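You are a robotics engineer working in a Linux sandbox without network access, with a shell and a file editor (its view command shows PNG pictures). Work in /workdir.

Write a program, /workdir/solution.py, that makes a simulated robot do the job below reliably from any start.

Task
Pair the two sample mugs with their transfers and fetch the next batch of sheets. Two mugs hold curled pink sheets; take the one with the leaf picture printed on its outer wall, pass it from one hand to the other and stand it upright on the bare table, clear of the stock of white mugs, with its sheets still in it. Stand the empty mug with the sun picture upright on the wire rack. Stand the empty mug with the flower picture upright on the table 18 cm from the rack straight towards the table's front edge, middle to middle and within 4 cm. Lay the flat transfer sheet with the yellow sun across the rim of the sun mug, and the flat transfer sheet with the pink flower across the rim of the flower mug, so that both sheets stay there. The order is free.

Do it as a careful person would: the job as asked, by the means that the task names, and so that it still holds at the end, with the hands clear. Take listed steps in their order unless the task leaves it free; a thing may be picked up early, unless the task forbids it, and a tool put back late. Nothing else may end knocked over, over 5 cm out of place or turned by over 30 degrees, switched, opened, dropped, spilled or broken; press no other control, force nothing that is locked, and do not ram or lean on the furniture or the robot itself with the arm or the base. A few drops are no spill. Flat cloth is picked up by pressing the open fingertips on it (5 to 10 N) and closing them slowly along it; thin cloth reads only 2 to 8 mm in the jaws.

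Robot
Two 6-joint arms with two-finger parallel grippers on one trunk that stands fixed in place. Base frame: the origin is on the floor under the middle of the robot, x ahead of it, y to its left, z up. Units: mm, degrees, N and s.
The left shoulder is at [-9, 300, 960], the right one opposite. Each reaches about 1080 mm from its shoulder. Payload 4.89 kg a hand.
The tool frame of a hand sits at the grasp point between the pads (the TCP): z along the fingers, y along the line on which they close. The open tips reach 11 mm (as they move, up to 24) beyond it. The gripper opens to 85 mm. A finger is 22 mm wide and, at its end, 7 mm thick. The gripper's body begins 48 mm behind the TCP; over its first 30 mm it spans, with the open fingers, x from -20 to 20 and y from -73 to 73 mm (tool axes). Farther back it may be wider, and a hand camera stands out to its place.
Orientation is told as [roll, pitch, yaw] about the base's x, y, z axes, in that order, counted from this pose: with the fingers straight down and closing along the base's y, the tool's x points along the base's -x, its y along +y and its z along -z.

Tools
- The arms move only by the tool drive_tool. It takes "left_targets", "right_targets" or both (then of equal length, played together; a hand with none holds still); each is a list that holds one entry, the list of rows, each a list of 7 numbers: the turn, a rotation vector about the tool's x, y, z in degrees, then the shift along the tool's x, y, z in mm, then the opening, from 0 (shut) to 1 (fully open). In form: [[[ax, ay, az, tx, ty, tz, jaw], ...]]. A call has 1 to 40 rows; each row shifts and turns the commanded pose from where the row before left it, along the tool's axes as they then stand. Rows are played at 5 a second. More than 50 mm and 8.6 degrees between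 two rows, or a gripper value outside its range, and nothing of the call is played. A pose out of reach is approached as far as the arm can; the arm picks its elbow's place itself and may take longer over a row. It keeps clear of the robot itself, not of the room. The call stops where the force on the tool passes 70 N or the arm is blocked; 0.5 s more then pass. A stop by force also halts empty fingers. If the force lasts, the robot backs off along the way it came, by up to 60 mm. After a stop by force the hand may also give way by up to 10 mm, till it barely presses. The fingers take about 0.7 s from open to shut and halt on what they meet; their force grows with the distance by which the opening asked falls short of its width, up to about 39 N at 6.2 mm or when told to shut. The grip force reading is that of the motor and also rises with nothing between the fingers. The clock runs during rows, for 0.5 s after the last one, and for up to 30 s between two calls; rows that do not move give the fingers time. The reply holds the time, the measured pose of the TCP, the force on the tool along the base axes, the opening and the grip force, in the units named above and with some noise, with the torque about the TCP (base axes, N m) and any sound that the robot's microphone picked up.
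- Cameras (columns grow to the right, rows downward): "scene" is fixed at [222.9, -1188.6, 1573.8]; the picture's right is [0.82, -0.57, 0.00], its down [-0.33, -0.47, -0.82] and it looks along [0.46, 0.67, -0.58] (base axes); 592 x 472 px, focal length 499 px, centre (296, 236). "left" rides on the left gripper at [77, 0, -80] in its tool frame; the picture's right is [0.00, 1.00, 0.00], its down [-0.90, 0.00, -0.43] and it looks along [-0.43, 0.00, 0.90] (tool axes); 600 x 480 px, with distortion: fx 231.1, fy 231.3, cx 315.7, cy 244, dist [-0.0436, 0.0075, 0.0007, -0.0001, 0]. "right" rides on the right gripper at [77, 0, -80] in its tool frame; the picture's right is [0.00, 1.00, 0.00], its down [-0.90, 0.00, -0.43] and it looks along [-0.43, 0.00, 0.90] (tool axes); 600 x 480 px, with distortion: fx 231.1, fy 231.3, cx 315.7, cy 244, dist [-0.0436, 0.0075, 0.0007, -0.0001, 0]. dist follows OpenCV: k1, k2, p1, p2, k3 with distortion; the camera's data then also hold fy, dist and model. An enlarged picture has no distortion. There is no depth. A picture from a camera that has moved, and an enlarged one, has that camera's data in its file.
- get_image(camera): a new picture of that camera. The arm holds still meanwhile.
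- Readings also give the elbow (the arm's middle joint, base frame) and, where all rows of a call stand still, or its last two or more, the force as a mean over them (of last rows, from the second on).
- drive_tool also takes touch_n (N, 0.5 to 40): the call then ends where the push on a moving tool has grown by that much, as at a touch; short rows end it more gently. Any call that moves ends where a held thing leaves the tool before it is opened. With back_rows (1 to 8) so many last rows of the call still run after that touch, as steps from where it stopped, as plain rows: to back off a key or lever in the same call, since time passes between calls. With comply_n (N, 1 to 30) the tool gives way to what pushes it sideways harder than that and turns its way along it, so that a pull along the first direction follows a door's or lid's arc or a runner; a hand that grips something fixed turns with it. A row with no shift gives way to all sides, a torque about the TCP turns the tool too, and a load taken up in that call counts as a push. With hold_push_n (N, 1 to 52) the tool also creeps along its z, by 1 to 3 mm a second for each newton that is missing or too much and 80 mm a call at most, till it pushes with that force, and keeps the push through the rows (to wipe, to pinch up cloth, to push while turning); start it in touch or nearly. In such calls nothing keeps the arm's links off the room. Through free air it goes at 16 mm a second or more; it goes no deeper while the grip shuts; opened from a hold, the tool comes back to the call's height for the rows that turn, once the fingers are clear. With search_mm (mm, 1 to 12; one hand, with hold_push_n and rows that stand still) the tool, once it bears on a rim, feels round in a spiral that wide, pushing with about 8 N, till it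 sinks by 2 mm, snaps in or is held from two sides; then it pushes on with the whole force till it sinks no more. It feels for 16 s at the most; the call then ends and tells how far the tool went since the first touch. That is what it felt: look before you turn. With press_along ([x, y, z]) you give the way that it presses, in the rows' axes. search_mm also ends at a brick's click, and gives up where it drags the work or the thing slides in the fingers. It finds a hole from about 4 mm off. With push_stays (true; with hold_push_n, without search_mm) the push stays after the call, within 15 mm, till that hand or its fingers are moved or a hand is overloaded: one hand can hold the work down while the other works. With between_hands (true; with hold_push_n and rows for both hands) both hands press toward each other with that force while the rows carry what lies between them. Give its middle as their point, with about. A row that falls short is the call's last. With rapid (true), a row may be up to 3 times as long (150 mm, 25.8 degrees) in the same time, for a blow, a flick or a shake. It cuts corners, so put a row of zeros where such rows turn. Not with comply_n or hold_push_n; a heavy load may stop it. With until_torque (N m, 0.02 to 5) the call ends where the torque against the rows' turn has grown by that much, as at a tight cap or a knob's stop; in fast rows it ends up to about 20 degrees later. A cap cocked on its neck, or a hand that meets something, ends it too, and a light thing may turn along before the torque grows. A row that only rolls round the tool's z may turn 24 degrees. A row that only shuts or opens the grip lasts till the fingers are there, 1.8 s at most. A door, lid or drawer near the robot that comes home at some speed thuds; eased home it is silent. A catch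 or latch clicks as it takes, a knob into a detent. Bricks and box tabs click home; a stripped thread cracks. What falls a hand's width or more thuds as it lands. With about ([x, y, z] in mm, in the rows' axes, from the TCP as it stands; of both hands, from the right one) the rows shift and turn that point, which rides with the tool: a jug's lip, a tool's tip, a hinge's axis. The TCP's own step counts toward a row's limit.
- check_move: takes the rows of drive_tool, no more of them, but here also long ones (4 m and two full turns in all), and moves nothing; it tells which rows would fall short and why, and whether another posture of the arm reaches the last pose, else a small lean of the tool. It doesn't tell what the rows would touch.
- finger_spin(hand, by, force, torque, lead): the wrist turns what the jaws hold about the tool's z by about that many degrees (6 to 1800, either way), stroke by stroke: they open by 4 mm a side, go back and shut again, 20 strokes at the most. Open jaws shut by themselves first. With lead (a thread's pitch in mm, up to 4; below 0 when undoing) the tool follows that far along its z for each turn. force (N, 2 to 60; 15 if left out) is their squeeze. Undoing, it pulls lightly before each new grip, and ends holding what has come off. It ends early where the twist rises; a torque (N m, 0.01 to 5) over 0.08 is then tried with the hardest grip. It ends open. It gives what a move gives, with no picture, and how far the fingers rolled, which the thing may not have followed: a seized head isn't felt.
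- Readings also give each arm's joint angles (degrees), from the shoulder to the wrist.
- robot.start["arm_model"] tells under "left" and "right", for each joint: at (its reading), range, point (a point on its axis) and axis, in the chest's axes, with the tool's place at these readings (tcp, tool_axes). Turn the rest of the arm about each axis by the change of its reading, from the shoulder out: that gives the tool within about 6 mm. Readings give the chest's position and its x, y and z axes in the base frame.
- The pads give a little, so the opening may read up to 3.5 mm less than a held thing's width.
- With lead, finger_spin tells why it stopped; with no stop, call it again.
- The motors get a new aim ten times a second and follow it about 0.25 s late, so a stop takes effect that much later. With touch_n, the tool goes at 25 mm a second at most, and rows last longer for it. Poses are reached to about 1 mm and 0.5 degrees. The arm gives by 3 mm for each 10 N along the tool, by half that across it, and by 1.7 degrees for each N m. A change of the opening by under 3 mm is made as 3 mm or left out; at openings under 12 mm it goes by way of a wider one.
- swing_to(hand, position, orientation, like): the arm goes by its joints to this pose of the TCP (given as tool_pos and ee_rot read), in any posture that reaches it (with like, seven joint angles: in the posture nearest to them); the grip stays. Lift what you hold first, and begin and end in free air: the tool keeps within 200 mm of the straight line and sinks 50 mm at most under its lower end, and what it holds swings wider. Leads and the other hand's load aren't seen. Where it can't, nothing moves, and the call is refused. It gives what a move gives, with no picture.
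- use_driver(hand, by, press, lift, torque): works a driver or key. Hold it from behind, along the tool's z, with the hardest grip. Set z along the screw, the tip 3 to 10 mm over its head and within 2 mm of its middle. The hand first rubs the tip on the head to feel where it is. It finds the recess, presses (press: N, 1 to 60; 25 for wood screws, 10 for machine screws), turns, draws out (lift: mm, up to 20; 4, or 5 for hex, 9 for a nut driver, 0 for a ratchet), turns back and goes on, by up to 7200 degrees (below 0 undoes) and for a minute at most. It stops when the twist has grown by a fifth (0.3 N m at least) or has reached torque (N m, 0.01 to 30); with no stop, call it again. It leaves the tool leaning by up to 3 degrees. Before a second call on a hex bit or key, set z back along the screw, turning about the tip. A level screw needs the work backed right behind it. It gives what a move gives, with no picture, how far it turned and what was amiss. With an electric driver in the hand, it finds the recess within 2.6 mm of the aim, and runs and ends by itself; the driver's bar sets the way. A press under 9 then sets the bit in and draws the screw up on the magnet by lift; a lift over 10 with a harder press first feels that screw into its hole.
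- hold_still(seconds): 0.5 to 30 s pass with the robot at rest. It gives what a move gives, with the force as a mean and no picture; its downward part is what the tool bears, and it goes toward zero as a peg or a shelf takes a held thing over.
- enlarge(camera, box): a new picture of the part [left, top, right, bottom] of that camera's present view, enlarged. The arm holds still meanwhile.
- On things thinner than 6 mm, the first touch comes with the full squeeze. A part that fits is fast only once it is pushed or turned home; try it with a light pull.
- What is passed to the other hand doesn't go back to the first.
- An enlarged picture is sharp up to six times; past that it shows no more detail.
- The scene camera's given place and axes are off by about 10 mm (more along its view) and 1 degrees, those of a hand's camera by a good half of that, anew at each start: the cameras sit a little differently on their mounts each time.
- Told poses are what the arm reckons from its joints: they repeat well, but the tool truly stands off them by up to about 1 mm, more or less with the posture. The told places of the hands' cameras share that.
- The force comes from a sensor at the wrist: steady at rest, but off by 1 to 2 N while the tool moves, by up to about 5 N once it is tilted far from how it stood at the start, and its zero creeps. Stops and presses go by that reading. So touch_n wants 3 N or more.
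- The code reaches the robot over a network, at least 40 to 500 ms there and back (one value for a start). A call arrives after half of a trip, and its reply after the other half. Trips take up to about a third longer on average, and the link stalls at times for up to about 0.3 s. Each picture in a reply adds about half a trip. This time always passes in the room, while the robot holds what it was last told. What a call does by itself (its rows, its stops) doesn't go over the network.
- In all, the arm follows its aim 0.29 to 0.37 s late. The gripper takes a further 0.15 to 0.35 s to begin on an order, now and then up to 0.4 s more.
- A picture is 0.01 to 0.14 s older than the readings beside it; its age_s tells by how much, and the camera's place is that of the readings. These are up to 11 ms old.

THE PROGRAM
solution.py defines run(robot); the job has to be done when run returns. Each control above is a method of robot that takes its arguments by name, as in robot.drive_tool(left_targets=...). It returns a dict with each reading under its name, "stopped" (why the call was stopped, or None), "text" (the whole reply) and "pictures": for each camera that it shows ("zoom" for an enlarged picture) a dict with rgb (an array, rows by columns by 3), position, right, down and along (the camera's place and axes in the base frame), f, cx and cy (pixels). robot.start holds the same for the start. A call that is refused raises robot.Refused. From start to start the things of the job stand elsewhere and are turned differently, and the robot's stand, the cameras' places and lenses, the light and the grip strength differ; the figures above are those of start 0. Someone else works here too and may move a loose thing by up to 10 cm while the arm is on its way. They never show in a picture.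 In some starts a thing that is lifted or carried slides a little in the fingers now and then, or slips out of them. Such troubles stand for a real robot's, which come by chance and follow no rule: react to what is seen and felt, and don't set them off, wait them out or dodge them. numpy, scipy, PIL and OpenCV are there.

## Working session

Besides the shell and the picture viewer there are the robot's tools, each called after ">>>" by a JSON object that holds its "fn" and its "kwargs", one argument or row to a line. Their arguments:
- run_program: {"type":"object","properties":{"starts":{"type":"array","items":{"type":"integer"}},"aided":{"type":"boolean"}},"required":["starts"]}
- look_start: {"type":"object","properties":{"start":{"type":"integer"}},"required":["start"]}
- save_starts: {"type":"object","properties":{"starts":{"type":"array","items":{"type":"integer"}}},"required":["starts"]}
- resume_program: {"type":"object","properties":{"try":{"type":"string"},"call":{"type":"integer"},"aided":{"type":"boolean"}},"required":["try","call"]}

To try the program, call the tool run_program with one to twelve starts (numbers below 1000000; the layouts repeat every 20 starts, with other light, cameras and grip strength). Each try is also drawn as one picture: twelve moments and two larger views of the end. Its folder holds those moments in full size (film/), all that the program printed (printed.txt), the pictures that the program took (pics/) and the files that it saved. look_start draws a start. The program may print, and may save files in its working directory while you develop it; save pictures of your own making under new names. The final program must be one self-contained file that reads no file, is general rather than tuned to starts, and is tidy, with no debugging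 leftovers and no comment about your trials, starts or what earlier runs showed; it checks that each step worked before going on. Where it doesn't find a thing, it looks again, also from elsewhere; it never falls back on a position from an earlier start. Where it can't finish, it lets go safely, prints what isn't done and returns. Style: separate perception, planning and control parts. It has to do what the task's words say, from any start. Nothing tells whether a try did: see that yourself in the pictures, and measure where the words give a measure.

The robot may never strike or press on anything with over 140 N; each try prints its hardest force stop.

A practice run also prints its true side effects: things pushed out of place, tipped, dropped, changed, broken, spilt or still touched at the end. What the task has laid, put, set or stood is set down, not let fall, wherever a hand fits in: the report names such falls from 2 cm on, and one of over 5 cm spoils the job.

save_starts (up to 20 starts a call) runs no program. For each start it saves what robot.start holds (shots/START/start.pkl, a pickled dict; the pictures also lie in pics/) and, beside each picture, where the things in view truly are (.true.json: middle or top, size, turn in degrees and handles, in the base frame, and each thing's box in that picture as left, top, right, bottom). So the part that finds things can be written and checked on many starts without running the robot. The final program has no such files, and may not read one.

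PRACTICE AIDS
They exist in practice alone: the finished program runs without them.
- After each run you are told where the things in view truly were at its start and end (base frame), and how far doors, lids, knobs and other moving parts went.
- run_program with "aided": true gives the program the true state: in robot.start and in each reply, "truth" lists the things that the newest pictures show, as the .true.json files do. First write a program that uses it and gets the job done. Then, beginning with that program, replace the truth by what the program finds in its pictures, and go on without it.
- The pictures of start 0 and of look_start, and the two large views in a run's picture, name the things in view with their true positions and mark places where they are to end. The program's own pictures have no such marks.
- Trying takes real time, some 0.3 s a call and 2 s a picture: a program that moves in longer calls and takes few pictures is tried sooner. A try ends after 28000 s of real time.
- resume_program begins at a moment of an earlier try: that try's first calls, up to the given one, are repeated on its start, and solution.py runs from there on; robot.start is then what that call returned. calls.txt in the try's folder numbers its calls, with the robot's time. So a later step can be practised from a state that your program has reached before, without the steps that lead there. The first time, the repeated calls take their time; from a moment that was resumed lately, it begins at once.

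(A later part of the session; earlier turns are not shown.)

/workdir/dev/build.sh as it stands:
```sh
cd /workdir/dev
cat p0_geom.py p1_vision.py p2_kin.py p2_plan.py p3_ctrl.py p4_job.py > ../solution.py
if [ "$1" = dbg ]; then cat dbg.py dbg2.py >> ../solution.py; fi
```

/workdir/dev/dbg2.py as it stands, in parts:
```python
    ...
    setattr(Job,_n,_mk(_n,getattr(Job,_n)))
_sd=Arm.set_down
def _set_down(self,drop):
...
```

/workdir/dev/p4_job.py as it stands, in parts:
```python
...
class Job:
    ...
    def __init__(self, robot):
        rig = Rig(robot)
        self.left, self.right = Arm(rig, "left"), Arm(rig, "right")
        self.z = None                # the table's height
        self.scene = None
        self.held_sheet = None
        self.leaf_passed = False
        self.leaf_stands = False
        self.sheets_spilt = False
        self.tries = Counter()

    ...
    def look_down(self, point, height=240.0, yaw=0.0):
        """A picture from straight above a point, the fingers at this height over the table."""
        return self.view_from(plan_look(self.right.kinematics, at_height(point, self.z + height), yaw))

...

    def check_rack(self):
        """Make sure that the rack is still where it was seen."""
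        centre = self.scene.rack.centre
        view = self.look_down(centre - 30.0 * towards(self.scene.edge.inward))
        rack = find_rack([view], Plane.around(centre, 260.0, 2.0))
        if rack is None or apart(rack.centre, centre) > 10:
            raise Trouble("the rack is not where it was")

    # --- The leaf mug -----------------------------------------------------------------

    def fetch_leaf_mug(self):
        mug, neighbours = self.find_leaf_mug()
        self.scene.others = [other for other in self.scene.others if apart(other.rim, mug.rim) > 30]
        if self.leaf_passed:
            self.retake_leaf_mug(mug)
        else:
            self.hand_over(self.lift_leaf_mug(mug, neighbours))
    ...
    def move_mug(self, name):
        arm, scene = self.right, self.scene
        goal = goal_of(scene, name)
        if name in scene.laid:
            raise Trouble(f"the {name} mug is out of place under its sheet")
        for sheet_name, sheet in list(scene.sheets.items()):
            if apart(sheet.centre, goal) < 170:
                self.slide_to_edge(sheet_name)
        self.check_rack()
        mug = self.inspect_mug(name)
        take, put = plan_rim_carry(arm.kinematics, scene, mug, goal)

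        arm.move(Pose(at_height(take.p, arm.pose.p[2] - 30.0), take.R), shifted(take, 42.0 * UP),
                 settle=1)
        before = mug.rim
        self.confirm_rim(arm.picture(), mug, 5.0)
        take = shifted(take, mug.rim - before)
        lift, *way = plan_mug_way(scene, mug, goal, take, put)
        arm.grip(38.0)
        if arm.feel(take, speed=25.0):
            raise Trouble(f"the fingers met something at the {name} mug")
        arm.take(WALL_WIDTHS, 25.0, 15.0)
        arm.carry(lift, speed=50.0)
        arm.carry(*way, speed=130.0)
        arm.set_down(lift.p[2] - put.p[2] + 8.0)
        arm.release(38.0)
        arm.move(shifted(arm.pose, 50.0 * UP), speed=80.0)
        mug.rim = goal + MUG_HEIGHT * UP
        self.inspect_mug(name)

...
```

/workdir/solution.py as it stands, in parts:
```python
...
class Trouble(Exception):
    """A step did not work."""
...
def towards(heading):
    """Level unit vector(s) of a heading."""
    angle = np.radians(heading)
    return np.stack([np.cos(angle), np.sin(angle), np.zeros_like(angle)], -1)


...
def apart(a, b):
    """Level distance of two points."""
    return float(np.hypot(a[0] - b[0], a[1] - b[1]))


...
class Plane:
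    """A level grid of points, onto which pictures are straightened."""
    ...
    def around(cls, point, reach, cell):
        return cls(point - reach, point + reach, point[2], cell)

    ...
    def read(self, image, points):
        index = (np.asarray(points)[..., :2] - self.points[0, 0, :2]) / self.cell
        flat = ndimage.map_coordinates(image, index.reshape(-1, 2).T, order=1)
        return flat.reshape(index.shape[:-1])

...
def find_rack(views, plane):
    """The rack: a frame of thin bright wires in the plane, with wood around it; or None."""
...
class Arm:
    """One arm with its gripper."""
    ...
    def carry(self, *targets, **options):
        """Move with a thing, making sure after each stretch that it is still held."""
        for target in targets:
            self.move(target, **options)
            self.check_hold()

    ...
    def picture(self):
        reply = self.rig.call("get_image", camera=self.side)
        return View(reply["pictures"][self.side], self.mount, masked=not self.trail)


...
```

View /workdir/v/a.png

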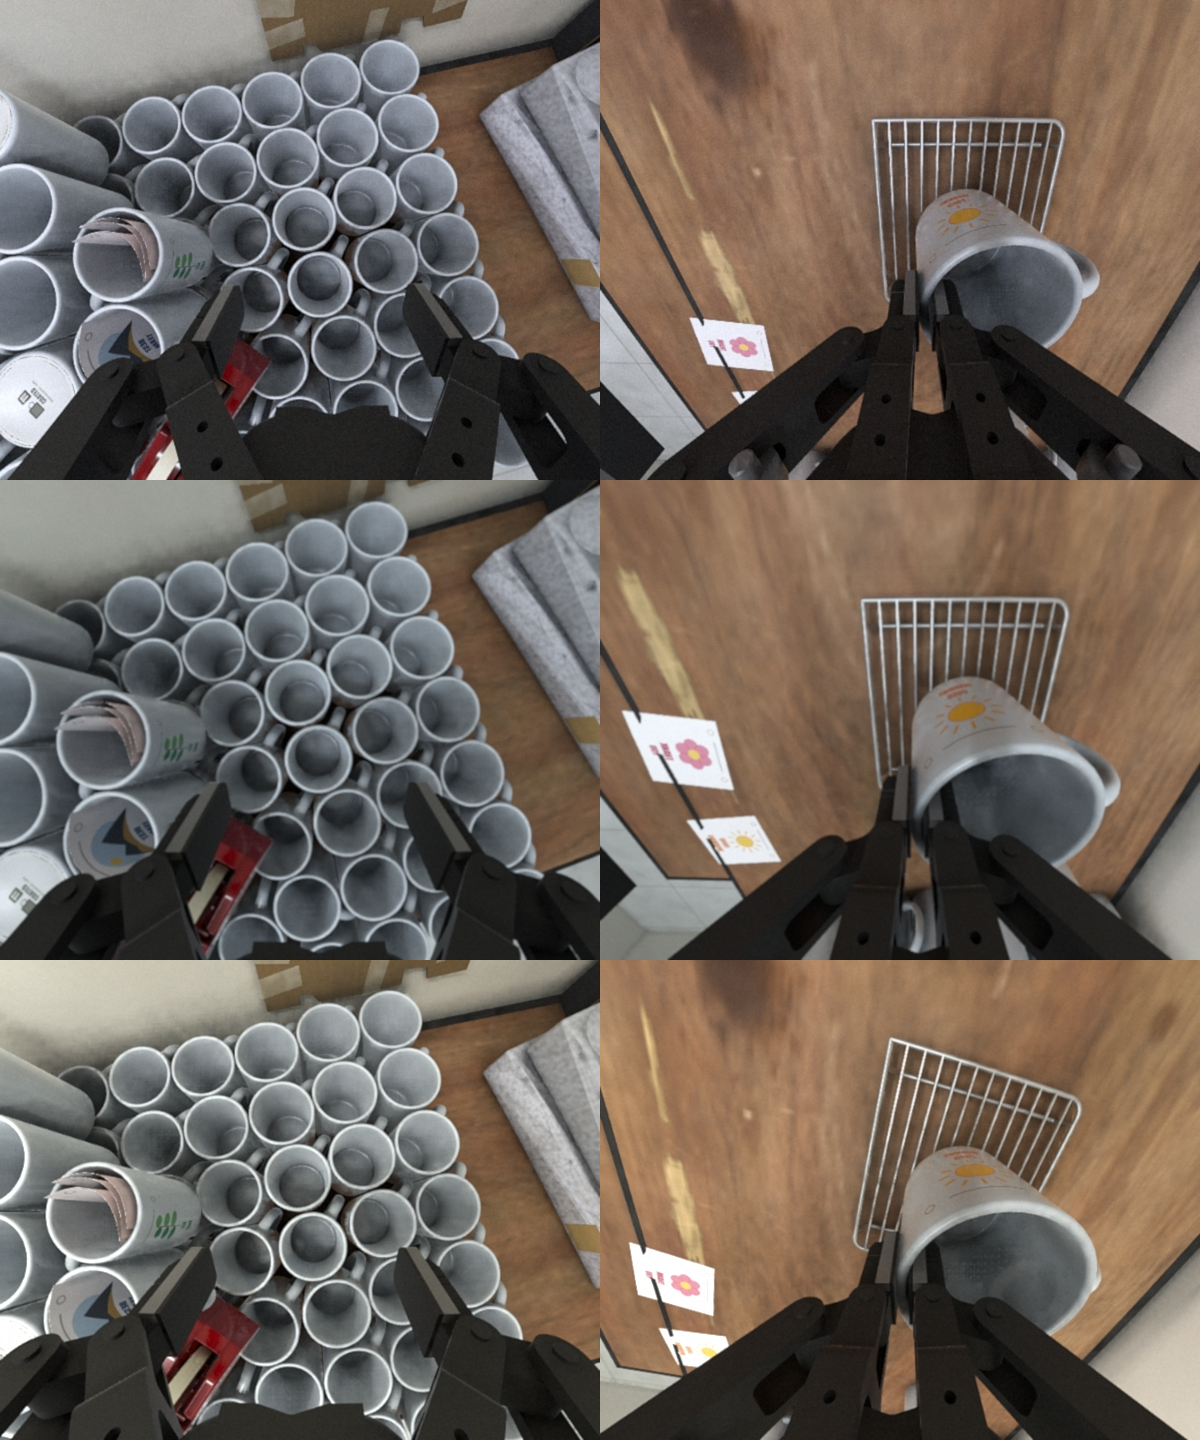

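```bash
cd /workdir && python3 - <<'EOF'
p='dev/p4_job.py';s=open(p).read()
old=s[s.index("    def check_rack(self):"):s.index("    # --- The leaf mug ----")]
new='''    def confirm_rack(self, view):
        """Make sure that the rack has not moved; if it is hidden, a new survey must tell, once."""
        centre = self.scene.rack.centre
        rack = find_rack([view], Plane.around(centre, 260.0, 2.0))
        if rack is None and not self.rack_doubted:
            self.rack_doubted = True
            raise Trouble("the rack is not seen")
        if rack and apart(rack.centre, centre) > 12:
            raise Trouble("the rack has moved")

'''
s=s.replace(old,new)
s=s.replace("        self.check_rack()\n","        self.confirm_rack(self.look_down(scene.rack.centre - 30.0 * towards(scene.edge.inward)))\n")
s=s.replace('''        arm.carry(*way, speed=130.0)
''','''        arm.carry(*way, speed=130.0)
        if name == "sun":
            self.confirm_rack(arm.picture())
''')
s=s.replace("        self.held_sheet = None\n        self.leaf_passed = False\n","        self.held_sheet = None\n        self.rack_doubted = False\n        self.leaf_passed = False\n")
open(p,'w').write(s)
p='dev/dbg2.py';s=open(p).read()
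s=s[:s.index("_sd=Arm.set_down")]
open(p,'w').write(s)
EOF
bash dev/build.sh dbg && python3 -c "exec(open('solution.py').read())"
```

```text
(no output)
```

>>> {"fn": "run_program", "kwargs": {
  "starts": [278,299,327,354,368,1000,1021,1042,1063,1084,1105,1126]
}}

```text
start 278: the program ran to its end; ended at 357 s after 154 calls; force stops 0; side effects: none; picture: runs/013_start278/film.png
truly, at the start (base frame, mm): leaf holder mug middle [806.0, -775.0, 903.0], turned 128.0 degrees; work table top [686.0, 355.0, 760.0], turned -90.0 degrees; sun mug middle [647.0, -310.0, 808.0], turned 0.0 degrees; cooling rack top [750.0, 87.0, 780.0], turned -90.0 degrees; sun transfer sheet middle [470.0, -300.0, 760.0], its own corners [[419.0, -261.0, 760.0], [428.0, -349.0, 760.0], [521.0, -339.0, 760.0], [512.0, -251.0, 760.0]], 100% lying open; flower mug middle [847.0, -310.0, 808.0], turned 0.0 degrees; flower transfer sheet middle [460.0, -160.0, 760.0], its own corners [[420.0, -110.0, 760.0], [407.0, -197.0, 760.0], [500.0, -210.0, 760.0], [513.0, -123.0, 760.0]], 100% lying open; blank mug middle [592.0, -443.0, 808.0], turned 45.0 degrees; blank mug middle [510.0, -457.0, 808.0], turned 44.0 degrees; blank mug middle [648.0, -600.0, 903.0], turned -45.0 degrees; blank mug middle [675.0, -429.0, 808.0], turned 39.0 degrees; wire cooling rack middle [750.0, 87.0, 770.0], turned -90.0 degrees; blank mug middle [584.0, -525.0, 808.0], turned 44.0 degrees; blank mug middle [643.0, -536.0, 808.0], turned -128.0 degrees; blank mug middle [482.0, -561.0, 808.0], turned -53.0 degrees; blank mug middle [803.0, -524.0, 903.0], turned -60.0 degrees
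truly, at the end (base frame, mm): leaf holder mug middle [741.0, 387.0, 808.0], turned -45.0 degrees; work table top [686.0, 355.0, 760.0], turned -90.0 degrees; sun mug middle [767.0, 85.0, 828.0], turned 2.0 degrees; cooling rack top [750.0, 87.0, 780.0], turned -90.0 degrees; sun transfer sheet middle [337.0, -200.0, 760.0], its own corners [[290.0, -156.0, 758.0], [290.0, -244.0, 758.0], [384.0, -244.0, 760.0], [384.0, -156.0, 760.0]], 100% lying open; flower mug middle [587.0, 87.0, 808.0], turned -1.0 degrees; flower transfer sheet middle [568.0, 88.0, 856.0], its own corners [[504.0, 93.0, 854.0], [559.0, 24.0, 855.0], [632.0, 83.0, 855.0], [578.0, 151.0, 855.0]], 100% lying open; wire cooling rack middle [750.0, 87.0, 770.0], turned -90.0 degrees; leaf transfer sheet middle [713.0, 410.0, 814.0], its own corners [[703.0, 374.0, 767.0], [744.0, 431.0, 767.0], [745.0, 430.0, 861.0], [703.0, 373.0, 861.0]], 7% lying open; leaf transfer sheet middle [719.0, 408.0, 814.0], its own corners [[703.0, 373.0, 767.0], [753.0, 425.0, 767.0], [753.0, 424.0, 861.0], [703.0, 373.0, 861.0]], 6% lying open; hills transfer sheet middle [722.0, 403.0, 814.0], its own corners [[713.0, 366.0, 767.0], [753.0, 425.0, 767.0], [754.0, 424.0, 861.0], [714.0, 366.0, 861.0]], 6% lying open
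truly, parts that move: tape roll turns from 0 (shut) to 360 (open) degrees: 3.3 at the start, 3.3 to 3.3 on the way, 3.3 at the end; brown gift box lid turns from 0 (shut) to 125 (open) degrees: -0 at the start, -0 to -0 on the way, -0 at the end
Looking again: the rack is not seen.
Looking again: the right arm has no way to [789.0, 17.0, 1069.0].
Looking again: the right arm has no way to [560.0, -300.0, 1080.0].
Looking again: the right arm has no way to [560.0, -300.0, 1080.0].
Looking again: the right arm has no way to [560.0, -300.0, 1080.0].
Looking again: the right arm has no way to [560.0, -300.0, 1080.0].
Looking again: the right arm has no way to [560.0, -300.0, 1080.0].
Looking again: the right arm has no way to [560.0, -300.0, 1080.0].
Looking again: the right arm has no way to [560.0, -300.0, 1080.0].
Looking again: the right arm has no way to [560.0, -300.0, 1080.0].
Looking again: the right arm has no way to [560.0, -300.0, 1080.0].
Looking again: the right arm has no way to [560.0, -300.0, 1080.0].
Looking again: the right arm has no way to [560.0, -300.0, 1080.0].
Looking again: the right arm has no way to [560.0, -300.0, 1080.0].
Not done: the sun sheet on its mug.

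start 299: the program ran to its end; ended at 524 s after 257 calls; force stops 0; side effects: holder mug a tipped; holder mug a was dropped, not set down; picture: runs/013_start299/film.png
truly, at the start (base frame, mm): leaf holder mug middle [856.0, -825.0, 903.0], turned 128.0 degrees; work table top [736.0, 305.0, 760.0], turned -90.0 degrees; sun mug middle [685.0, -330.0, 808.0], turned 75.0 degrees; cooling rack top [789.0, -155.0, 780.0], turned -90.0 degrees; sun transfer sheet middle [520.0, -350.0, 760.0], its own corners [[469.0, -311.0, 760.0], [478.0, -399.0, 760.0], [571.0, -389.0, 760.0], [562.0, -301.0, 760.0]], 100% lying open; flower mug middle [897.0, -360.0, 808.0], turned 0.0 degrees; flower transfer sheet middle [510.0, -210.0, 760.0], its own corners [[470.0, -160.0, 760.0], [457.0, -247.0, 760.0], [550.0, -260.0, 760.0], [563.0, -173.0, 760.0]], 100% lying open; blank mug middle [534.0, -696.0, 808.0], turned -49.0 degrees; blank mug middle [524.0, -781.0, 808.0], turned -138.0 degrees; blank mug middle [532.0, -611.0, 808.0], turned -53.0 degrees; blank mug middle [513.0, -865.0, 808.0], turned -121.0 degrees; tape strip middle [633.0, -776.0, 934.0], its own corners [[619.0, -753.0, 932.0], [610.0, -761.0, 932.0], [646.0, -799.0, 937.0], [654.0, -791.0, 937.0]], 100% lying open; blank mug middle [601.0, -652.0, 808.0], turned 118.0 degrees; wire cooling rack middle [789.0, -155.0, 770.0], turned -90.0 degrees; tape strip middle [665.0, -811.0, 951.0], its own corners [[655.0, -791.0, 937.0], [646.0, -799.0, 937.0], [675.0, -830.0, 966.0], [684.0, -822.0, 966.0]], 100% lying open; blank mug middle [630.0, -763.0, 808.0], turned -45.0 degrees
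truly, at the end (base frame, mm): leaf holder mug middle [686.0, -513.0, 885.0], turned 164.0 degrees; work table top [736.0, 305.0, 760.0], turned -90.0 degrees; sun mug middle [806.0, -154.0, 828.0], turned 4.0 degrees; cooling rack top [789.0, -155.0, 780.0], turned -90.0 degrees; sun transfer sheet middle [786.0, -154.0, 876.0], its own corners [[725.0, -132.0, 875.0], [760.0, -213.0, 875.0], [847.0, -175.0, 875.0], [811.0, -95.0, 875.0]], 100% lying open; flower mug middle [626.0, -153.0, 808.0], turned -1.0 degrees; flower transfer sheet middle [605.0, -152.0, 856.0], its own corners [[544.0, -134.0, 854.0], [583.0, -212.0, 855.0], [667.0, -170.0, 855.0], [628.0, -92.0, 855.0]], 100% lying open; blank mug middle [560.0, -507.0, 808.0], turned 44.0 degrees; blank mug middle [642.0, -493.0, 808.0], turned 45.0 degrees; hills transfer sheet middle [709.0, -511.0, 898.0], its own corners [[700.0, -558.0, 861.0], [670.0, -548.0, 924.0], [697.0, -458.0, 925.0], [724.0, -467.0, 860.0]], 50% lying open; temperature dial middle [699.0, 703.0, 856.0], turned to -0.0 degrees (shut -55.0, open 55.0); blank mug middle [725.0, -477.0, 808.0], turned 41.0 degrees; wire cooling rack middle [789.0, -155.0, 770.0], turned -90.0 degrees; blank mug middle [532.0, -611.0, 808.0], turned -53.0 degrees; blank mug middle [634.0, -575.0, 808.0], turned 44.0 degrees; blank mug middle [693.0, -586.0, 808.0], turned -128.0 degrees
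truly, parts that move: temperature dial turns from -55 (shut) to 55 (open) degrees: -0 at the start, -0 to -0 on the way, -0 at the end; tape roll turns from 0 (shut) to 360 (open) degrees: 3.3 at the start, 3.3 to 3.3 on the way, 3.3 at the end
Looking again: the right hand did not reach [555.0, 40.0, 1065.0]: stopped in row 11 (right hand): the held thing left the tool; the commanded pose is now the measured one.
Looking again: the leaf mug is not seen.
Looking again: the leaf mug is not seen.
Looking again: the leaf mug is not seen.
Not done: the leaf mug passed on and stood on the table.

start 327: the program ran to its end; ended at 368 s after 155 calls; force stops 0; side effects: none; picture: runs/013_start327/film.png
truly, at the start (base frame, mm): leaf holder mug middle [806.0, -875.0, 903.0], turned 128.0 degrees; work table top [686.0, 255.0, 760.0], turned -90.0 degrees; sun mug middle [647.0, -410.0, 808.0], turned 0.0 degrees; cooling rack top [737.0, -184.0, 780.0], turned -90.0 degrees; sun transfer sheet middle [470.0, -400.0, 760.0], its own corners [[419.0, -361.0, 760.0], [428.0, -449.0, 760.0], [521.0, -439.0, 760.0], [512.0, -351.0, 760.0]], 100% lying open; flower mug middle [826.0, -386.0, 808.0], turned 134.0 degrees; flower transfer sheet middle [460.0, -260.0, 760.0], its own corners [[420.0, -210.0, 760.0], [407.0, -297.0, 760.0], [500.0, -310.0, 760.0], [513.0, -223.0, 760.0]], 100% lying open; wire cooling rack middle [737.0, -184.0, 770.0], turned -90.0 degrees; blank mug middle [484.0, -746.0, 808.0], turned -49.0 degrees; blank mug middle [474.0, -831.0, 808.0], turned -138.0 degrees; blank mug middle [463.0, -915.0, 808.0], turned -121.0 degrees; blank mug middle [482.0, -661.0, 808.0], turned -53.0 degrees; tape strip middle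 [583.0, -826.0, 934.0], its own corners [[569.0, -803.0, 932.0], [560.0, -811.0, 932.0], [596.0, -849.0, 937.0], [604.0, -841.0, 937.0]], 100% lying open; blank mug middle [481.0, -992.0, 808.0], turned -128.0 degrees; tape strip middle [615.0, -861.0, 951.0], its own corners [[605.0, -841.0, 937.0], [596.0, -849.0, 937.0], [625.0, -880.0, 966.0], [634.0, -872.0, 966.0]], 100% lying open; blank mug middle [551.0, -702.0, 808.0], turned 118.0 degrees
truly, at the end (base frame, mm): leaf holder mug middle [792.0, 106.0, 808.0], turned -67.0 degrees; work table top [686.0, 255.0, 760.0], turned -90.0 degrees; sun mug middle [752.0, -186.0, 828.0], turned -1.0 degrees; cooling rack top [737.0, -184.0, 780.0], turned -90.0 degrees; sun transfer sheet middle [731.0, -184.0, 876.0], its own corners [[669.0, -166.0, 874.0], [710.0, -244.0, 875.0], [793.0, -201.0, 875.0], [753.0, -123.0, 875.0]], 100% lying open; flower mug middle [543.0, -199.0, 808.0], turned -127.0 degrees; flower transfer sheet middle [551.0, -184.0, 856.0], its own corners [[491.0, -159.0, 854.0], [522.0, -242.0, 855.0], [610.0, -209.0, 855.0], [579.0, -126.0, 855.0]], 100% lying open; wire cooling rack middle [737.0, -184.0, 770.0], turned -90.0 degrees; blank mug middle [510.0, -557.0, 808.0], turned 44.0 degrees; blank mug middle [592.0, -543.0, 808.0], turned 45.0 degrees; blank mug middle [675.0, -529.0, 808.0], turned 39.0 degrees; leaf transfer sheet middle [774.0, 138.0, 814.0], its own corners [[753.0, 106.0, 767.0], [811.0, 147.0, 767.0], [811.0, 147.0, 861.0], [752.0, 107.0, 861.0]], 6% lying open; leaf transfer sheet middle [779.0, 134.0, 814.0], its own corners [[753.0, 106.0, 767.0], [816.0, 139.0, 767.0], [816.0, 138.0, 861.0], [753.0, 107.0, 861.0]], 6% lying open; hills transfer sheet middle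 [780.0, 128.0, 814.0], its own corners [[760.0, 96.0, 767.0], [816.0, 138.0, 767.0], [817.0, 138.0, 861.0], [760.0, 97.0, 861.0]], 5% lying open; blank mug middle [733.0, -552.0, 808.0], turned -131.0 degrees; blank mug middle [584.0, -625.0, 808.0], turned 44.0 degrees
truly, parts that move: tape roll turns from 0 (shut) to 360 (open) degrees: 3.3 at the start, 3.3 to 3.3 on the way, 3.3 at the end; brown gift box lid turns from 0 (shut) to 125 (open) degrees: -0 at the start, -0 to -0 on the way, -0 at the end
The job is done.

start 354: the program ran to its end; ended at 360 s after 155 calls; force stops 0; side effects: none; picture: runs/013_start354/film.png
truly, at the start (base frame, mm): leaf holder mug middle [756.0, -825.0, 903.0], turned 128.0 degrees; work table top [636.0, 305.0, 760.0], turned -90.0 degrees; sun mug middle [597.0, -360.0, 808.0], turned 0.0 degrees; cooling rack top [695.0, -133.0, 780.0], turned -90.0 degrees; sun transfer sheet middle [420.0, -350.0, 760.0], its own corners [[369.0, -311.0, 760.0], [378.0, -399.0, 760.0], [471.0, -389.0, 760.0], [462.0, -301.0, 760.0]], 100% lying open; flower mug middle [797.0, -360.0, 808.0], turned 0.0 degrees; flower transfer sheet middle [410.0, -210.0, 760.0], its own corners [[370.0, -160.0, 760.0], [357.0, -247.0, 760.0], [450.0, -260.0, 760.0], [463.0, -173.0, 760.0]], 100% lying open; wire cooling rack middle [695.0, -133.0, 770.0], turned -90.0 degrees; tape strip middle [532.0, -776.0, 934.0], its own corners [[519.0, -753.0, 932.0], [510.0, -761.0, 932.0], [546.0, -799.0, 937.0], [554.0, -791.0, 937.0]], 100% lying open; blank mug middle [424.0, -781.0, 808.0], turned -138.0 degrees; blank mug middle [413.0, -865.0, 808.0], turned -121.0 degrees; blank mug middle [434.0, -696.0,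 808.0], turned -49.0 degrees; tape strip middle [565.0, -811.0, 951.0], its own corners [[554.0, -791.0, 937.0], [546.0, -799.0, 937.0], [575.0, -831.0, 966.0], [584.0, -822.0, 966.0]], 100% lying open; blank mug middle [432.0, -611.0, 808.0], turned -53.0 degrees; blank mug middle [431.0, -942.0, 808.0], turned -128.0 degrees; tape strip middle [595.0, -843.0, 967.0], its own corners [[584.0, -823.0, 966.0], [575.0, -831.0, 966.0], [605.0, -863.0, 962.0], [614.0, -855.0, 962.0]], 100% lying open
truly, at the end (base frame, mm): leaf holder mug middle [746.0, 166.0, 808.0], turned -56.0 degrees; work table top [636.0, 305.0, 760.0], turned -90.0 degrees; sun mug middle [711.0, -135.0, 828.0], turned 1.0 degrees; cooling rack top [695.0, -133.0, 780.0], turned -90.0 degrees; sun transfer sheet middle [691.0, -135.0, 876.0], its own corners [[630.0, -114.0, 874.0], [666.0, -194.0, 875.0], [752.0, -156.0, 875.0], [716.0, -76.0, 875.0]], 100% lying open; flower mug middle [530.0, -134.0, 808.0], turned -1.0 degrees; flower transfer sheet middle [510.0, -132.0, 856.0], its own corners [[451.0, -107.0, 854.0], [482.0, -189.0, 855.0], [570.0, -156.0, 855.0], [538.0, -74.0, 855.0]], 100% lying open; blank mug middle [542.0, -493.0, 808.0], turned 45.0 degrees; blank mug middle [460.0, -507.0, 808.0], turned 44.0 degrees; blank mug middle [625.0, -480.0, 808.0], turned 39.0 degrees; wire cooling rack middle [695.0, -133.0, 770.0], turned -90.0 degrees; leaf transfer sheet middle [723.0, 194.0, 815.0], its own corners [[706.0, 161.0, 767.0], [757.0, 209.0, 767.0], [759.0, 207.0, 861.0], [707.0, 159.0, 861.0]], 7% lying open; leaf transfer sheet middle [728.0, 191.0, 814.0], its own corners [[706.0, 160.0, 767.0], [764.0, 202.0, 767.0], [765.0, 201.0, 861.0], [707.0, 159.0, 861.0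]], 7% lying open; blank mug middle [683.0, -502.0, 808.0], turned -131.0 degrees; hills transfer sheet middle [730.0, 186.0, 814.0], its own corners [[714.0, 153.0, 767.0], [764.0, 202.0, 767.0], [766.0, 200.0, 861.0], [715.0, 151.0, 861.0]], 6% lying open; blank mug middle [534.0, -575.0, 808.0], turned 44.0 degrees
truly, parts that move: brown gift box lid turns from 0 (shut) to 125 (open) degrees: -0 at the start, -0 to -0 on the way, -0 at the end; tape roll turns from 0 (shut) to 360 (open) degrees: 3.3 at the start, 3.3 to 3.3 on the way, 3.3 at the end
The job is done.

start 368: the program ran to its end; ended at 399 s after 163 calls; force stops 0; side effects: none; picture: runs/013_start368/film.png
truly, at the start (base frame, mm): leaf holder mug middle [756.0, -775.0, 903.0], turned 128.0 degrees; work table top [636.0, 355.0, 760.0], turned -90.0 degrees; sun mug middle [572.0, -282.0, 808.0], turned 85.0 degrees; cooling rack top [680.0, -75.0, 780.0], turned -90.0 degrees; sun transfer sheet middle [420.0, -300.0, 760.0], its own corners [[369.0, -261.0, 760.0], [378.0, -349.0, 760.0], [471.0, -339.0, 760.0], [462.0, -251.0, 760.0]], 100% lying open; flower mug middle [797.0, -310.0, 808.0], turned 0.0 degrees; flower transfer sheet middle [410.0, -160.0, 760.0], its own corners [[370.0, -110.0, 760.0], [357.0, -197.0, 760.0], [450.0, -210.0, 760.0], [463.0, -123.0, 760.0]], 100% lying open; blank mug middle [413.0, -815.0, 808.0], turned -121.0 degrees; wire cooling rack middle [680.0, -75.0, 770.0], turned -90.0 degrees; blank mug middle [424.0, -731.0, 808.0], turned -138.0 degrees; tape strip middle [532.0, -726.0, 934.0], its own corners [[519.0, -703.0, 932.0], [510.0, -711.0, 932.0], [546.0, -749.0, 937.0], [554.0, -741.0, 937.0]], 100%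 lying open; blank mug middle [434.0, -646.0, 808.0], turned -49.0 degrees; blank mug middle [431.0, -892.0, 808.0], turned -128.0 degrees; tape strip middle [565.0, -761.0, 951.0], its own corners [[554.0, -741.0, 937.0], [546.0, -749.0, 937.0], [575.0, -781.0, 966.0], [584.0, -772.0, 966.0]], 100% lying open; blank mug middle [519.0, -808.0, 808.0], turned -30.0 degrees; blank mug middle [432.0, -561.0, 808.0], turned -53.0 degrees
truly, at the end (base frame, mm): leaf holder mug middle [723.0, 226.0, 808.0], turned -60.0 degrees; work table top [636.0, 355.0, 760.0], turned -90.0 degrees; sun mug middle [696.0, -73.0, 828.0], turned 5.0 degrees; cooling rack top [680.0, -75.0, 780.0], turned -90.0 degrees; sun transfer sheet middle [678.0, -74.0, 876.0], its own corners [[617.0, -52.0, 875.0], [653.0, -133.0, 875.0], [739.0, -95.0, 875.0], [703.0, -14.0, 875.0]], 100% lying open; flower mug middle [516.0, -75.0, 808.0], turned 0.0 degrees; flower transfer sheet middle [498.0, -73.0, 856.0], its own corners [[437.0, -52.0, 854.0], [473.0, -132.0, 855.0], [559.0, -93.0, 855.0], [522.0, -13.0, 855.0]], 100% lying open; blank mug middle [542.0, -443.0, 808.0], turned 45.0 degrees; blank mug middle [460.0, -457.0, 808.0], turned 44.0 degrees; blank mug middle [625.0, -430.0, 808.0], turned 39.0 degrees; leaf transfer sheet middle [702.0, 256.0, 814.0], its own corners [[684.0, 223.0, 767.0], [737.0, 269.0, 767.0], [738.0, 268.0, 861.0], [684.0, 222.0, 861.0]], 6% lying open; leaf transfer sheet middle [707.0, 253.0, 814.0], its own corners [[684.0, 223.0, 767.0], [744.0, 261.0, 767.0], [744.0, 261.0, 861.0], [684.0, 222.0, 861.0]], 5% lying open; hills transfer sheet middle [710.0, 246.0, 814.0], its own corners [[693.0, 213.0, 767.0], [744.0, 261.0, 767.0], [745.0, 260.0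, 861.0], [693.0, 213.0, 861.0]], 5% lying open; blank mug middle [534.0, -525.0, 808.0], turned 44.0 degrees; blank mug middle [683.0, -452.0, 808.0], turned -131.0 degrees; wire cooling rack middle [680.0, -75.0, 770.0], turned -90.0 degrees
truly, parts that move: brown gift box lid turns from 0 (shut) to 125 (open) degrees: -0 at the start, -0 to -0 on the way, -0 at the end; tape roll turns from 0 (shut) to 360 (open) degrees: 3.3 at the start, 3.3 to 3.3 on the way, 3.3 at the end
The job is done.

start 1000: the program ran to its end; ended at 153 s after 64 calls; force stops 0; side effects: none; picture: runs/013_start1000/film.png
truly, at the start (base frame, mm): leaf holder mug middle [806.0, -875.0, 903.0], turned 128.0 degrees; work table top [686.0, 255.0, 760.0], turned -90.0 degrees; sun mug middle [647.0, -410.0, 808.0], turned 0.0 degrees; cooling rack top [750.0, -161.0, 780.0], turned -90.0 degrees; sun transfer sheet middle [470.0, -400.0, 760.0], its own corners [[419.0, -361.0, 760.0], [428.0, -449.0, 760.0], [521.0, -439.0, 760.0], [512.0, -351.0, 760.0]], 100% lying open; flower mug middle [860.0, -397.0, 808.0], turned -23.0 degrees; flower transfer sheet middle [460.0, -260.0, 760.0], its own corners [[420.0, -210.0, 760.0], [407.0, -297.0, 760.0], [500.0, -310.0, 760.0], [513.0, -223.0, 760.0]], 100% lying open; wire cooling rack middle [750.0, -161.0, 770.0], turned -90.0 degrees; blank mug middle [484.0, -746.0, 808.0], turned -49.0 degrees; blank mug middle [474.0, -831.0, 808.0], turned -138.0 degrees; tape strip middle [582.0, -826.0, 934.0], its own corners [[569.0, -803.0, 932.0], [560.0, -811.0, 932.0], [595.0, -849.0, 937.0], [604.0, -841.0, 937.0]], 100% lying open; blank mug middle [463.0, -915.0, 808.0], turned -121.0 degrees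; blank mug middle [482.0, -661.0, 808.0], turned -53.0 degrees
truly, at the end (base frame, mm): leaf holder mug middle [799.0, 127.0, 808.0], turned -58.0 degrees; work table top [686.0, 255.0, 760.0], turned -90.0 degrees; sun mug middle [647.0, -410.0, 808.0], turned 0.0 degrees; cooling rack top [750.0, -161.0, 780.0], turned -90.0 degrees; sun transfer sheet middle [470.0, -400.0, 760.0], its own corners [[419.0, -361.0, 760.0], [428.0, -449.0, 760.0], [521.0, -439.0, 760.0], [512.0, -351.0, 760.0]], 100% lying open; flower mug middle [860.0, -397.0, 808.0], turned -23.0 degrees; flower transfer sheet middle [460.0, -260.0, 760.0], its own corners [[420.0, -210.0, 760.0], [407.0, -297.0, 760.0], [500.0, -310.0, 760.0], [513.0, -223.0, 760.0]], 100% lying open; hills transfer sheet middle [785.0, 147.0, 814.0], its own corners [[767.0, 114.0, 767.0], [819.0, 162.0, 767.0], [820.0, 160.0, 861.0], [768.0, 113.0, 861.0]], 7% lying open; leaf transfer sheet middle [782.0, 153.0, 814.0], its own corners [[759.0, 123.0, 767.0], [819.0, 162.0, 767.0], [820.0, 161.0, 861.0], [760.0, 122.0, 861.0]], 7% lying open; leaf transfer sheet middle [777.0, 156.0, 814.0], its own corners [[759.0, 123.0, 767.0], [812.0, 169.0, 767.0], [814.0, 167.0, 861.0], [760.0, 122.0, 861.0]], 7% lying open; wire cooling rack middle [750.0, -161.0, 770.0], turned -90.0 degrees; blank mug middle [950.0, 283.0, 808.0], turned -90.0 degrees; mug press middle [715.0, 727.0, 827.0], turned -90.0 degrees
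truly, parts that move: temperature dial turns from -55 (shut) to 55 (open) degrees: -0 at the start, -0 to -0 on the way, -0 at the end; tape roll turns from 0 (shut) to 360 (open) degrees: 3.3 at the start, 3.3 to 3.3 on the way, 3.3 at the end; brown gift box lid turns from 0 (shut) to 125 (open) degrees: -0 at the start, -0 to -0 on the way, -0 at the end
Looking again: the leaf mug does not stand where it was put.
Looking again: the right arm has no way to [520.0, -220.0, 1060.0].
Looking again: the right arm has no way to [560.0, -300.0, 1080.0].
Looking again: the right arm has no way to [560.0, -300.0, 1080.0].
Looking again: the right arm has no way to [560.0, -300.0, 1080.0].
Looking again: the right arm has no way to [560.0, -300.0, 1080.0].
Looking again: the right arm has no way to [560.0, -300.0, 1080.0].
Looking again: the right arm has no way to [560.0, -300.0, 1080.0].
Looking again: the right arm has no way to [560.0, -300.0, 1080.0].
Looking again: the right arm has no way to [560.0, -300.0, 1080.0].
Looking again: the right arm has no way to [560.0, -300.0, 1080.0].
Looking again: the right arm has no way to [560.0, -300.0, 1080.0].
Looking again: the right arm has no way to [560.0, -300.0, 1080.0].
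Looking again: the right arm has no way to [560.0, -300.0, 1080.0].
Not done: the leaf mug passed on and stood on the table; the sun mug in its place; the flower mug in its place; the flower sheet on its mug; the sun sheet on its mug.

start 1021: the program ran to its end; ended at 342 s after 155 calls; force stops 0; side effects: none; picture: runs/013_start1021/film.png
truly, at the start (base frame, mm): leaf holder mug middle [806.0, -825.0, 903.0], turned 128.0 degrees; work table top [686.0, 305.0, 760.0], turned -90.0 degrees; sun mug middle [647.0, -360.0, 808.0], turned 0.0 degrees; cooling rack top [745.0, -132.0, 780.0], turned -90.0 degrees; sun transfer sheet middle [470.0, -350.0, 760.0], its own corners [[419.0, -311.0, 760.0], [428.0, -399.0, 760.0], [521.0, -389.0, 760.0], [512.0, -301.0, 760.0]], 100% lying open; flower mug middle [837.0, -373.0, 808.0], turned 8.0 degrees; flower transfer sheet middle [460.0, -210.0, 760.0], its own corners [[420.0, -160.0, 760.0], [407.0, -247.0, 760.0], [500.0, -260.0, 760.0], [513.0, -173.0, 760.0]], 100% lying open; blank mug middle [463.0, -865.0, 808.0], turned -121.0 degrees; blank mug middle [474.0, -781.0, 808.0], turned -138.0 degrees; blank mug middle [484.0, -696.0, 808.0], turned -49.0 degrees; tape strip middle [582.0, -776.0, 934.0], its own corners [[569.0, -753.0, 932.0], [560.0, -761.0, 932.0], [596.0, -799.0, 937.0], [604.0, -791.0, 937.0]], 100% lying open; wire cooling rack middle [745.0, -132.0, 770.0], turned -90.0 degrees; blank mug middle [482.0, -611.0, 808.0], turned -53.0 degrees; blank mug middle [481.0, -942.0, 808.0], turned -128.0 degrees; tape strip middle [615.0, -811.0, 951.0], its own corners [[604.0, -791.0, 937.0], [596.0, -799.0, 937.0], [625.0, -831.0, 966.0], [634.0, -822.0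, 966.0]], 100% lying open; blank mug middle [569.0, -858.0, 808.0], turned -30.0 degrees
truly, at the end (base frame, mm): leaf holder mug middle [793.0, 166.0, 808.0], turned -59.0 degrees; work table top [686.0, 305.0, 760.0], turned -90.0 degrees; sun mug middle [759.0, -132.0, 828.0], turned 0.0 degrees; cooling rack top [745.0, -132.0, 780.0], turned -90.0 degrees; sun transfer sheet middle [740.0, -131.0, 876.0], its own corners [[679.0, -110.0, 874.0], [714.0, -190.0, 875.0], [800.0, -152.0, 875.0], [765.0, -72.0, 875.0]], 100% lying open; flower mug middle [578.0, -131.0, 808.0], turned 5.0 degrees; flower transfer sheet middle [559.0, -132.0, 856.0], its own corners [[498.0, -110.0, 854.0], [534.0, -191.0, 855.0], [619.0, -153.0, 855.0], [584.0, -72.0, 855.0]], 100% lying open; blank mug middle [510.0, -507.0, 808.0], turned 44.0 degrees; blank mug middle [592.0, -493.0, 808.0], turned 45.0 degrees; blank mug middle [675.0, -480.0, 808.0], turned 39.0 degrees; wire cooling rack middle [745.0, -132.0, 770.0], turned -90.0 degrees; leaf transfer sheet middle [772.0, 195.0, 815.0], its own corners [[754.0, 163.0, 767.0], [807.0, 209.0, 767.0], [809.0, 207.0, 861.0], [754.0, 161.0, 861.0]], 8% lying open; leaf transfer sheet middle [777.0, 192.0, 814.0], its own corners [[754.0, 162.0, 767.0], [813.0, 201.0, 767.0], [815.0, 199.0, 861.0], [754.0, 161.0, 861.0]], 7% lying open; blank mug middle [584.0, -575.0, 808.0], turned 44.0 degrees; blank mug middle [482.0, -611.0, 808.0], turned -53.0 degrees; hills transfer sheet middle [779.0, 186.0, 814.0], its own corners [[762.0, 154.0, 767.0], [814.0, 201.0, 767.0], [815.0, 199.0, 861.0], [763.0, 152.0, 861.0]], 8% lying open
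truly, parts that move: tape roll turns from 0 (shut) to 360 (open) degrees: 3.3 at the start, 3.3 to 3.3 on the way, 3.3 at the end; brown gift box lid turns from 0 (shut) to 125 (open) degrees: -0 at the start, -0 to -0 on the way, -0 at the end
The job is done.

start 1042: the program ran to its end; ended at 336 s after 153 calls; force stops 0; side effects: none; picture: runs/013_start1042/film.png
truly, at the start (base frame, mm): leaf holder mug middle [806.0, -825.0, 903.0], turned 128.0 degrees; work table top [686.0, 305.0, 760.0], turned -90.0 degrees; sun mug middle [647.0, -360.0, 808.0], turned 0.0 degrees; cooling rack top [761.0, -26.0, 780.0], turned -90.0 degrees; sun transfer sheet middle [470.0, -350.0, 760.0], its own corners [[419.0, -311.0, 760.0], [428.0, -399.0, 760.0], [521.0, -389.0, 760.0], [512.0, -301.0, 760.0]], 100% lying open; flower mug middle [858.0, -350.0, 808.0], turned -18.0 degrees; flower transfer sheet middle [460.0, -210.0, 760.0], its own corners [[420.0, -160.0, 760.0], [407.0, -247.0, 760.0], [500.0, -260.0, 760.0], [513.0, -173.0, 760.0]], 100% lying open; wire cooling rack middle [761.0, -26.0, 770.0], turned -90.0 degrees; blank mug middle [474.0, -781.0, 808.0], turned -138.0 degrees; blank mug middle [484.0, -696.0, 808.0], turned -49.0 degrees; blank mug middle [463.0, -865.0, 808.0], turned -121.0 degrees; blank mug middle [482.0, -611.0, 808.0], turned -53.0 degrees; tape strip middle [583.0, -776.0, 934.0], its own corners [[569.0, -753.0, 932.0], [560.0, -761.0, 932.0], [596.0, -799.0, 937.0], [604.0, -791.0, 937.0]], 100% lying open; blank mug middle [481.0, -942.0, 808.0], turned -128.0 degrees; tape strip middle [615.0, -811.0, 951.0], its own corners [[605.0, -791.0, 937.0], [596.0, -799.0, 937.0], [625.0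, -830.0, 966.0], [634.0, -822.0, 966.0]], 100% lying open; blank mug middle [551.0, -652.0, 808.0], turned 118.0 degrees
truly, at the end (base frame, mm): leaf holder mug middle [757.0, 245.0, 808.0], turned -54.0 degrees; work table top [686.0, 305.0, 760.0], turned -90.0 degrees; sun mug middle [776.0, -28.0, 828.0], turned 0.0 degrees; cooling rack top [761.0, -26.0, 780.0], turned -90.0 degrees; sun transfer sheet middle [756.0, -26.0, 876.0], its own corners [[695.0, -4.0, 875.0], [731.0, -85.0, 875.0], [817.0, -47.0, 875.0], [781.0, 34.0, 875.0]], 100% lying open; flower mug middle [596.0, -32.0, 808.0], turned -20.0 degrees; flower transfer sheet middle [576.0, -24.0, 856.0], its own corners [[514.0, -9.0, 854.0], [557.0, -86.0, 855.0], [639.0, -40.0, 855.0], [596.0, 37.0, 855.0]], 100% lying open; blank mug middle [510.0, -507.0, 808.0], turned 44.0 degrees; leaf transfer sheet middle [733.0, 272.0, 815.0], its own corners [[717.0, 238.0, 767.0], [765.0, 289.0, 767.0], [768.0, 287.0, 861.0], [719.0, 237.0, 861.0]], 8% lying open; blank mug middle [592.0, -493.0, 808.0], turned 45.0 degrees; leaf transfer sheet middle [738.0, 269.0, 815.0], its own corners [[718.0, 238.0, 767.0], [773.0, 282.0, 767.0], [775.0, 280.0, 861.0], [719.0, 236.0, 861.0]], 7% lying open; hills transfer sheet middle [741.0, 264.0, 815.0], its own corners [[726.0, 230.0, 767.0], [773.0, 282.0, 767.0], [776.0, 280.0, 861.0], [728.0, 228.0, 861.0]], 7% lying open; blank mug middle [675.0, -479.0, 808.0], turned 39.0 degrees; temperature dial middle [649.0, 703.0, 856.0], turned to -0.0 degrees (shut -55.0, open 55.0); blank mug middle [584.0, -575.0, 808.0], turned 44.0 degrees; blank mug middle [482.0, -611.0, 808.0], turned -53.0 degrees
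truly, parts that move: temperature dial turns from -55 (shut) to 55 (open) degrees: -0 at the start, -0 to -0 on the way, -0 at the end; tape roll turns from 0 (shut) to 360 (open) degrees: 3.3 at the start, 3.3 to 3.3 on the way, 3.3 at the end; brown gift box lid turns from 0 (shut) to 125 (open) degrees: -0 at the start, -0 to -0 on the way, -0 at the end
The job is done.

start 1063: the program ran to its end; ended at 391 s after 161 calls; force stops 0; side effects: none; picture: runs/013_start1063/film.png
truly, at the start (base frame, mm): leaf holder mug middle [806.0, -825.0, 903.0], turned 128.0 degrees; work table top [686.0, 305.0, 760.0], turned -90.0 degrees; sun mug middle [647.0, -360.0, 808.0], turned 0.0 degrees; cooling rack top [758.0, 30.0, 780.0], turned -90.0 degrees; sun transfer sheet middle [470.0, -350.0, 760.0], its own corners [[419.0, -311.0, 760.0], [428.0, -399.0, 760.0], [521.0, -389.0, 760.0], [512.0, -301.0, 760.0]], 100% lying open; flower mug middle [829.0, -341.0, 808.0], turned 13.0 degrees; flower transfer sheet middle [460.0, -210.0, 760.0], its own corners [[420.0, -160.0, 760.0], [407.0, -247.0, 760.0], [500.0, -260.0, 760.0], [513.0, -173.0, 760.0]], 100% lying open; blank mug middle [474.0, -781.0, 808.0], turned -138.0 degrees; blank mug middle [484.0, -696.0, 808.0], turned -49.0 degrees; blank mug middle [463.0, -865.0, 808.0], turned -121.0 degrees; wire cooling rack middle [758.0, 30.0, 770.0], turned -90.0 degrees; tape strip middle [582.0, -776.0, 934.0], its own corners [[569.0, -753.0, 932.0], [560.0, -761.0, 932.0], [596.0, -799.0, 937.0], [604.0, -791.0, 937.0]], 100% lying open; blank mug middle [482.0, -611.0, 808.0], turned -53.0 degrees; blank mug middle [481.0, -942.0, 808.0], turned -128.0 degrees; tape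 strip middle [615.0, -811.0, 951.0], its own corners [[604.0, -791.0, 937.0], [596.0, -799.0, 937.0], [625.0, -831.0, 966.0], [634.0, -822.0, 966.0]], 100% lying open; blank mug middle [551.0, -652.0, 808.0], turned 118.0 degrees
truly, at the end (base frame, mm): leaf holder mug middle [739.0, 327.0, 808.0], turned -47.0 degrees; work table top [686.0, 305.0, 760.0], turned -90.0 degrees; sun mug middle [773.0, 28.0, 828.0], turned 0.0 degrees; cooling rack top [758.0, 30.0, 780.0], turned -90.0 degrees; sun transfer sheet middle [755.0, 29.0, 876.0], its own corners [[694.0, 49.0, 875.0], [731.0, -30.0, 875.0], [816.0, 9.0, 875.0], [779.0, 89.0, 875.0]], 100% lying open; flower mug middle [595.0, 32.0, 808.0], turned 6.0 degrees; flower transfer sheet middle [575.0, 31.0, 856.0], its own corners [[511.0, 40.0, 854.0], [562.0, -32.0, 855.0], [639.0, 22.0, 855.0], [588.0, 94.0, 855.0]], 100% lying open; leaf transfer sheet middle [712.0, 352.0, 815.0], its own corners [[700.0, 317.0, 767.0], [743.0, 372.0, 767.0], [746.0, 370.0, 861.0], [701.0, 315.0, 861.0]], 8% lying open; leaf transfer sheet middle [717.0, 350.0, 815.0], its own corners [[701.0, 316.0, 767.0], [751.0, 366.0, 767.0], [753.0, 365.0, 861.0], [702.0, 315.0, 861.0]], 7% lying open; hills transfer sheet middle [721.0, 345.0, 814.0], its own corners [[710.0, 309.0, 767.0], [751.0, 366.0, 767.0], [754.0, 364.0, 861.0], [712.0, 307.0, 861.0]], 8% lying open; mug press middle [715.0, 777.0, 827.0], turned -90.0 degrees; wire cooling rack middle [758.0, 30.0, 770.0], turned -90.0 degrees
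truly, parts that move: temperature dial turns from -55 (shut) to 55 (open) degrees: -0 at the start, -0 to -0 on the way, -0 at the end; tape roll turns from 0 (shut) to 360 (open) degrees: 3.3 at the start, 3.3 to 3.3 on the way, 3.3 at the end; brown gift box lid turns from 0 (shut) to 125 (open) degrees: -0 at the start, -0 to -0 on the way, -0 at the end
The job is done.

start 1084: the program ran to its end; ended at 362 s after 155 calls; force stops 0; side effects: none; picture: runs/013_start1084/film.png
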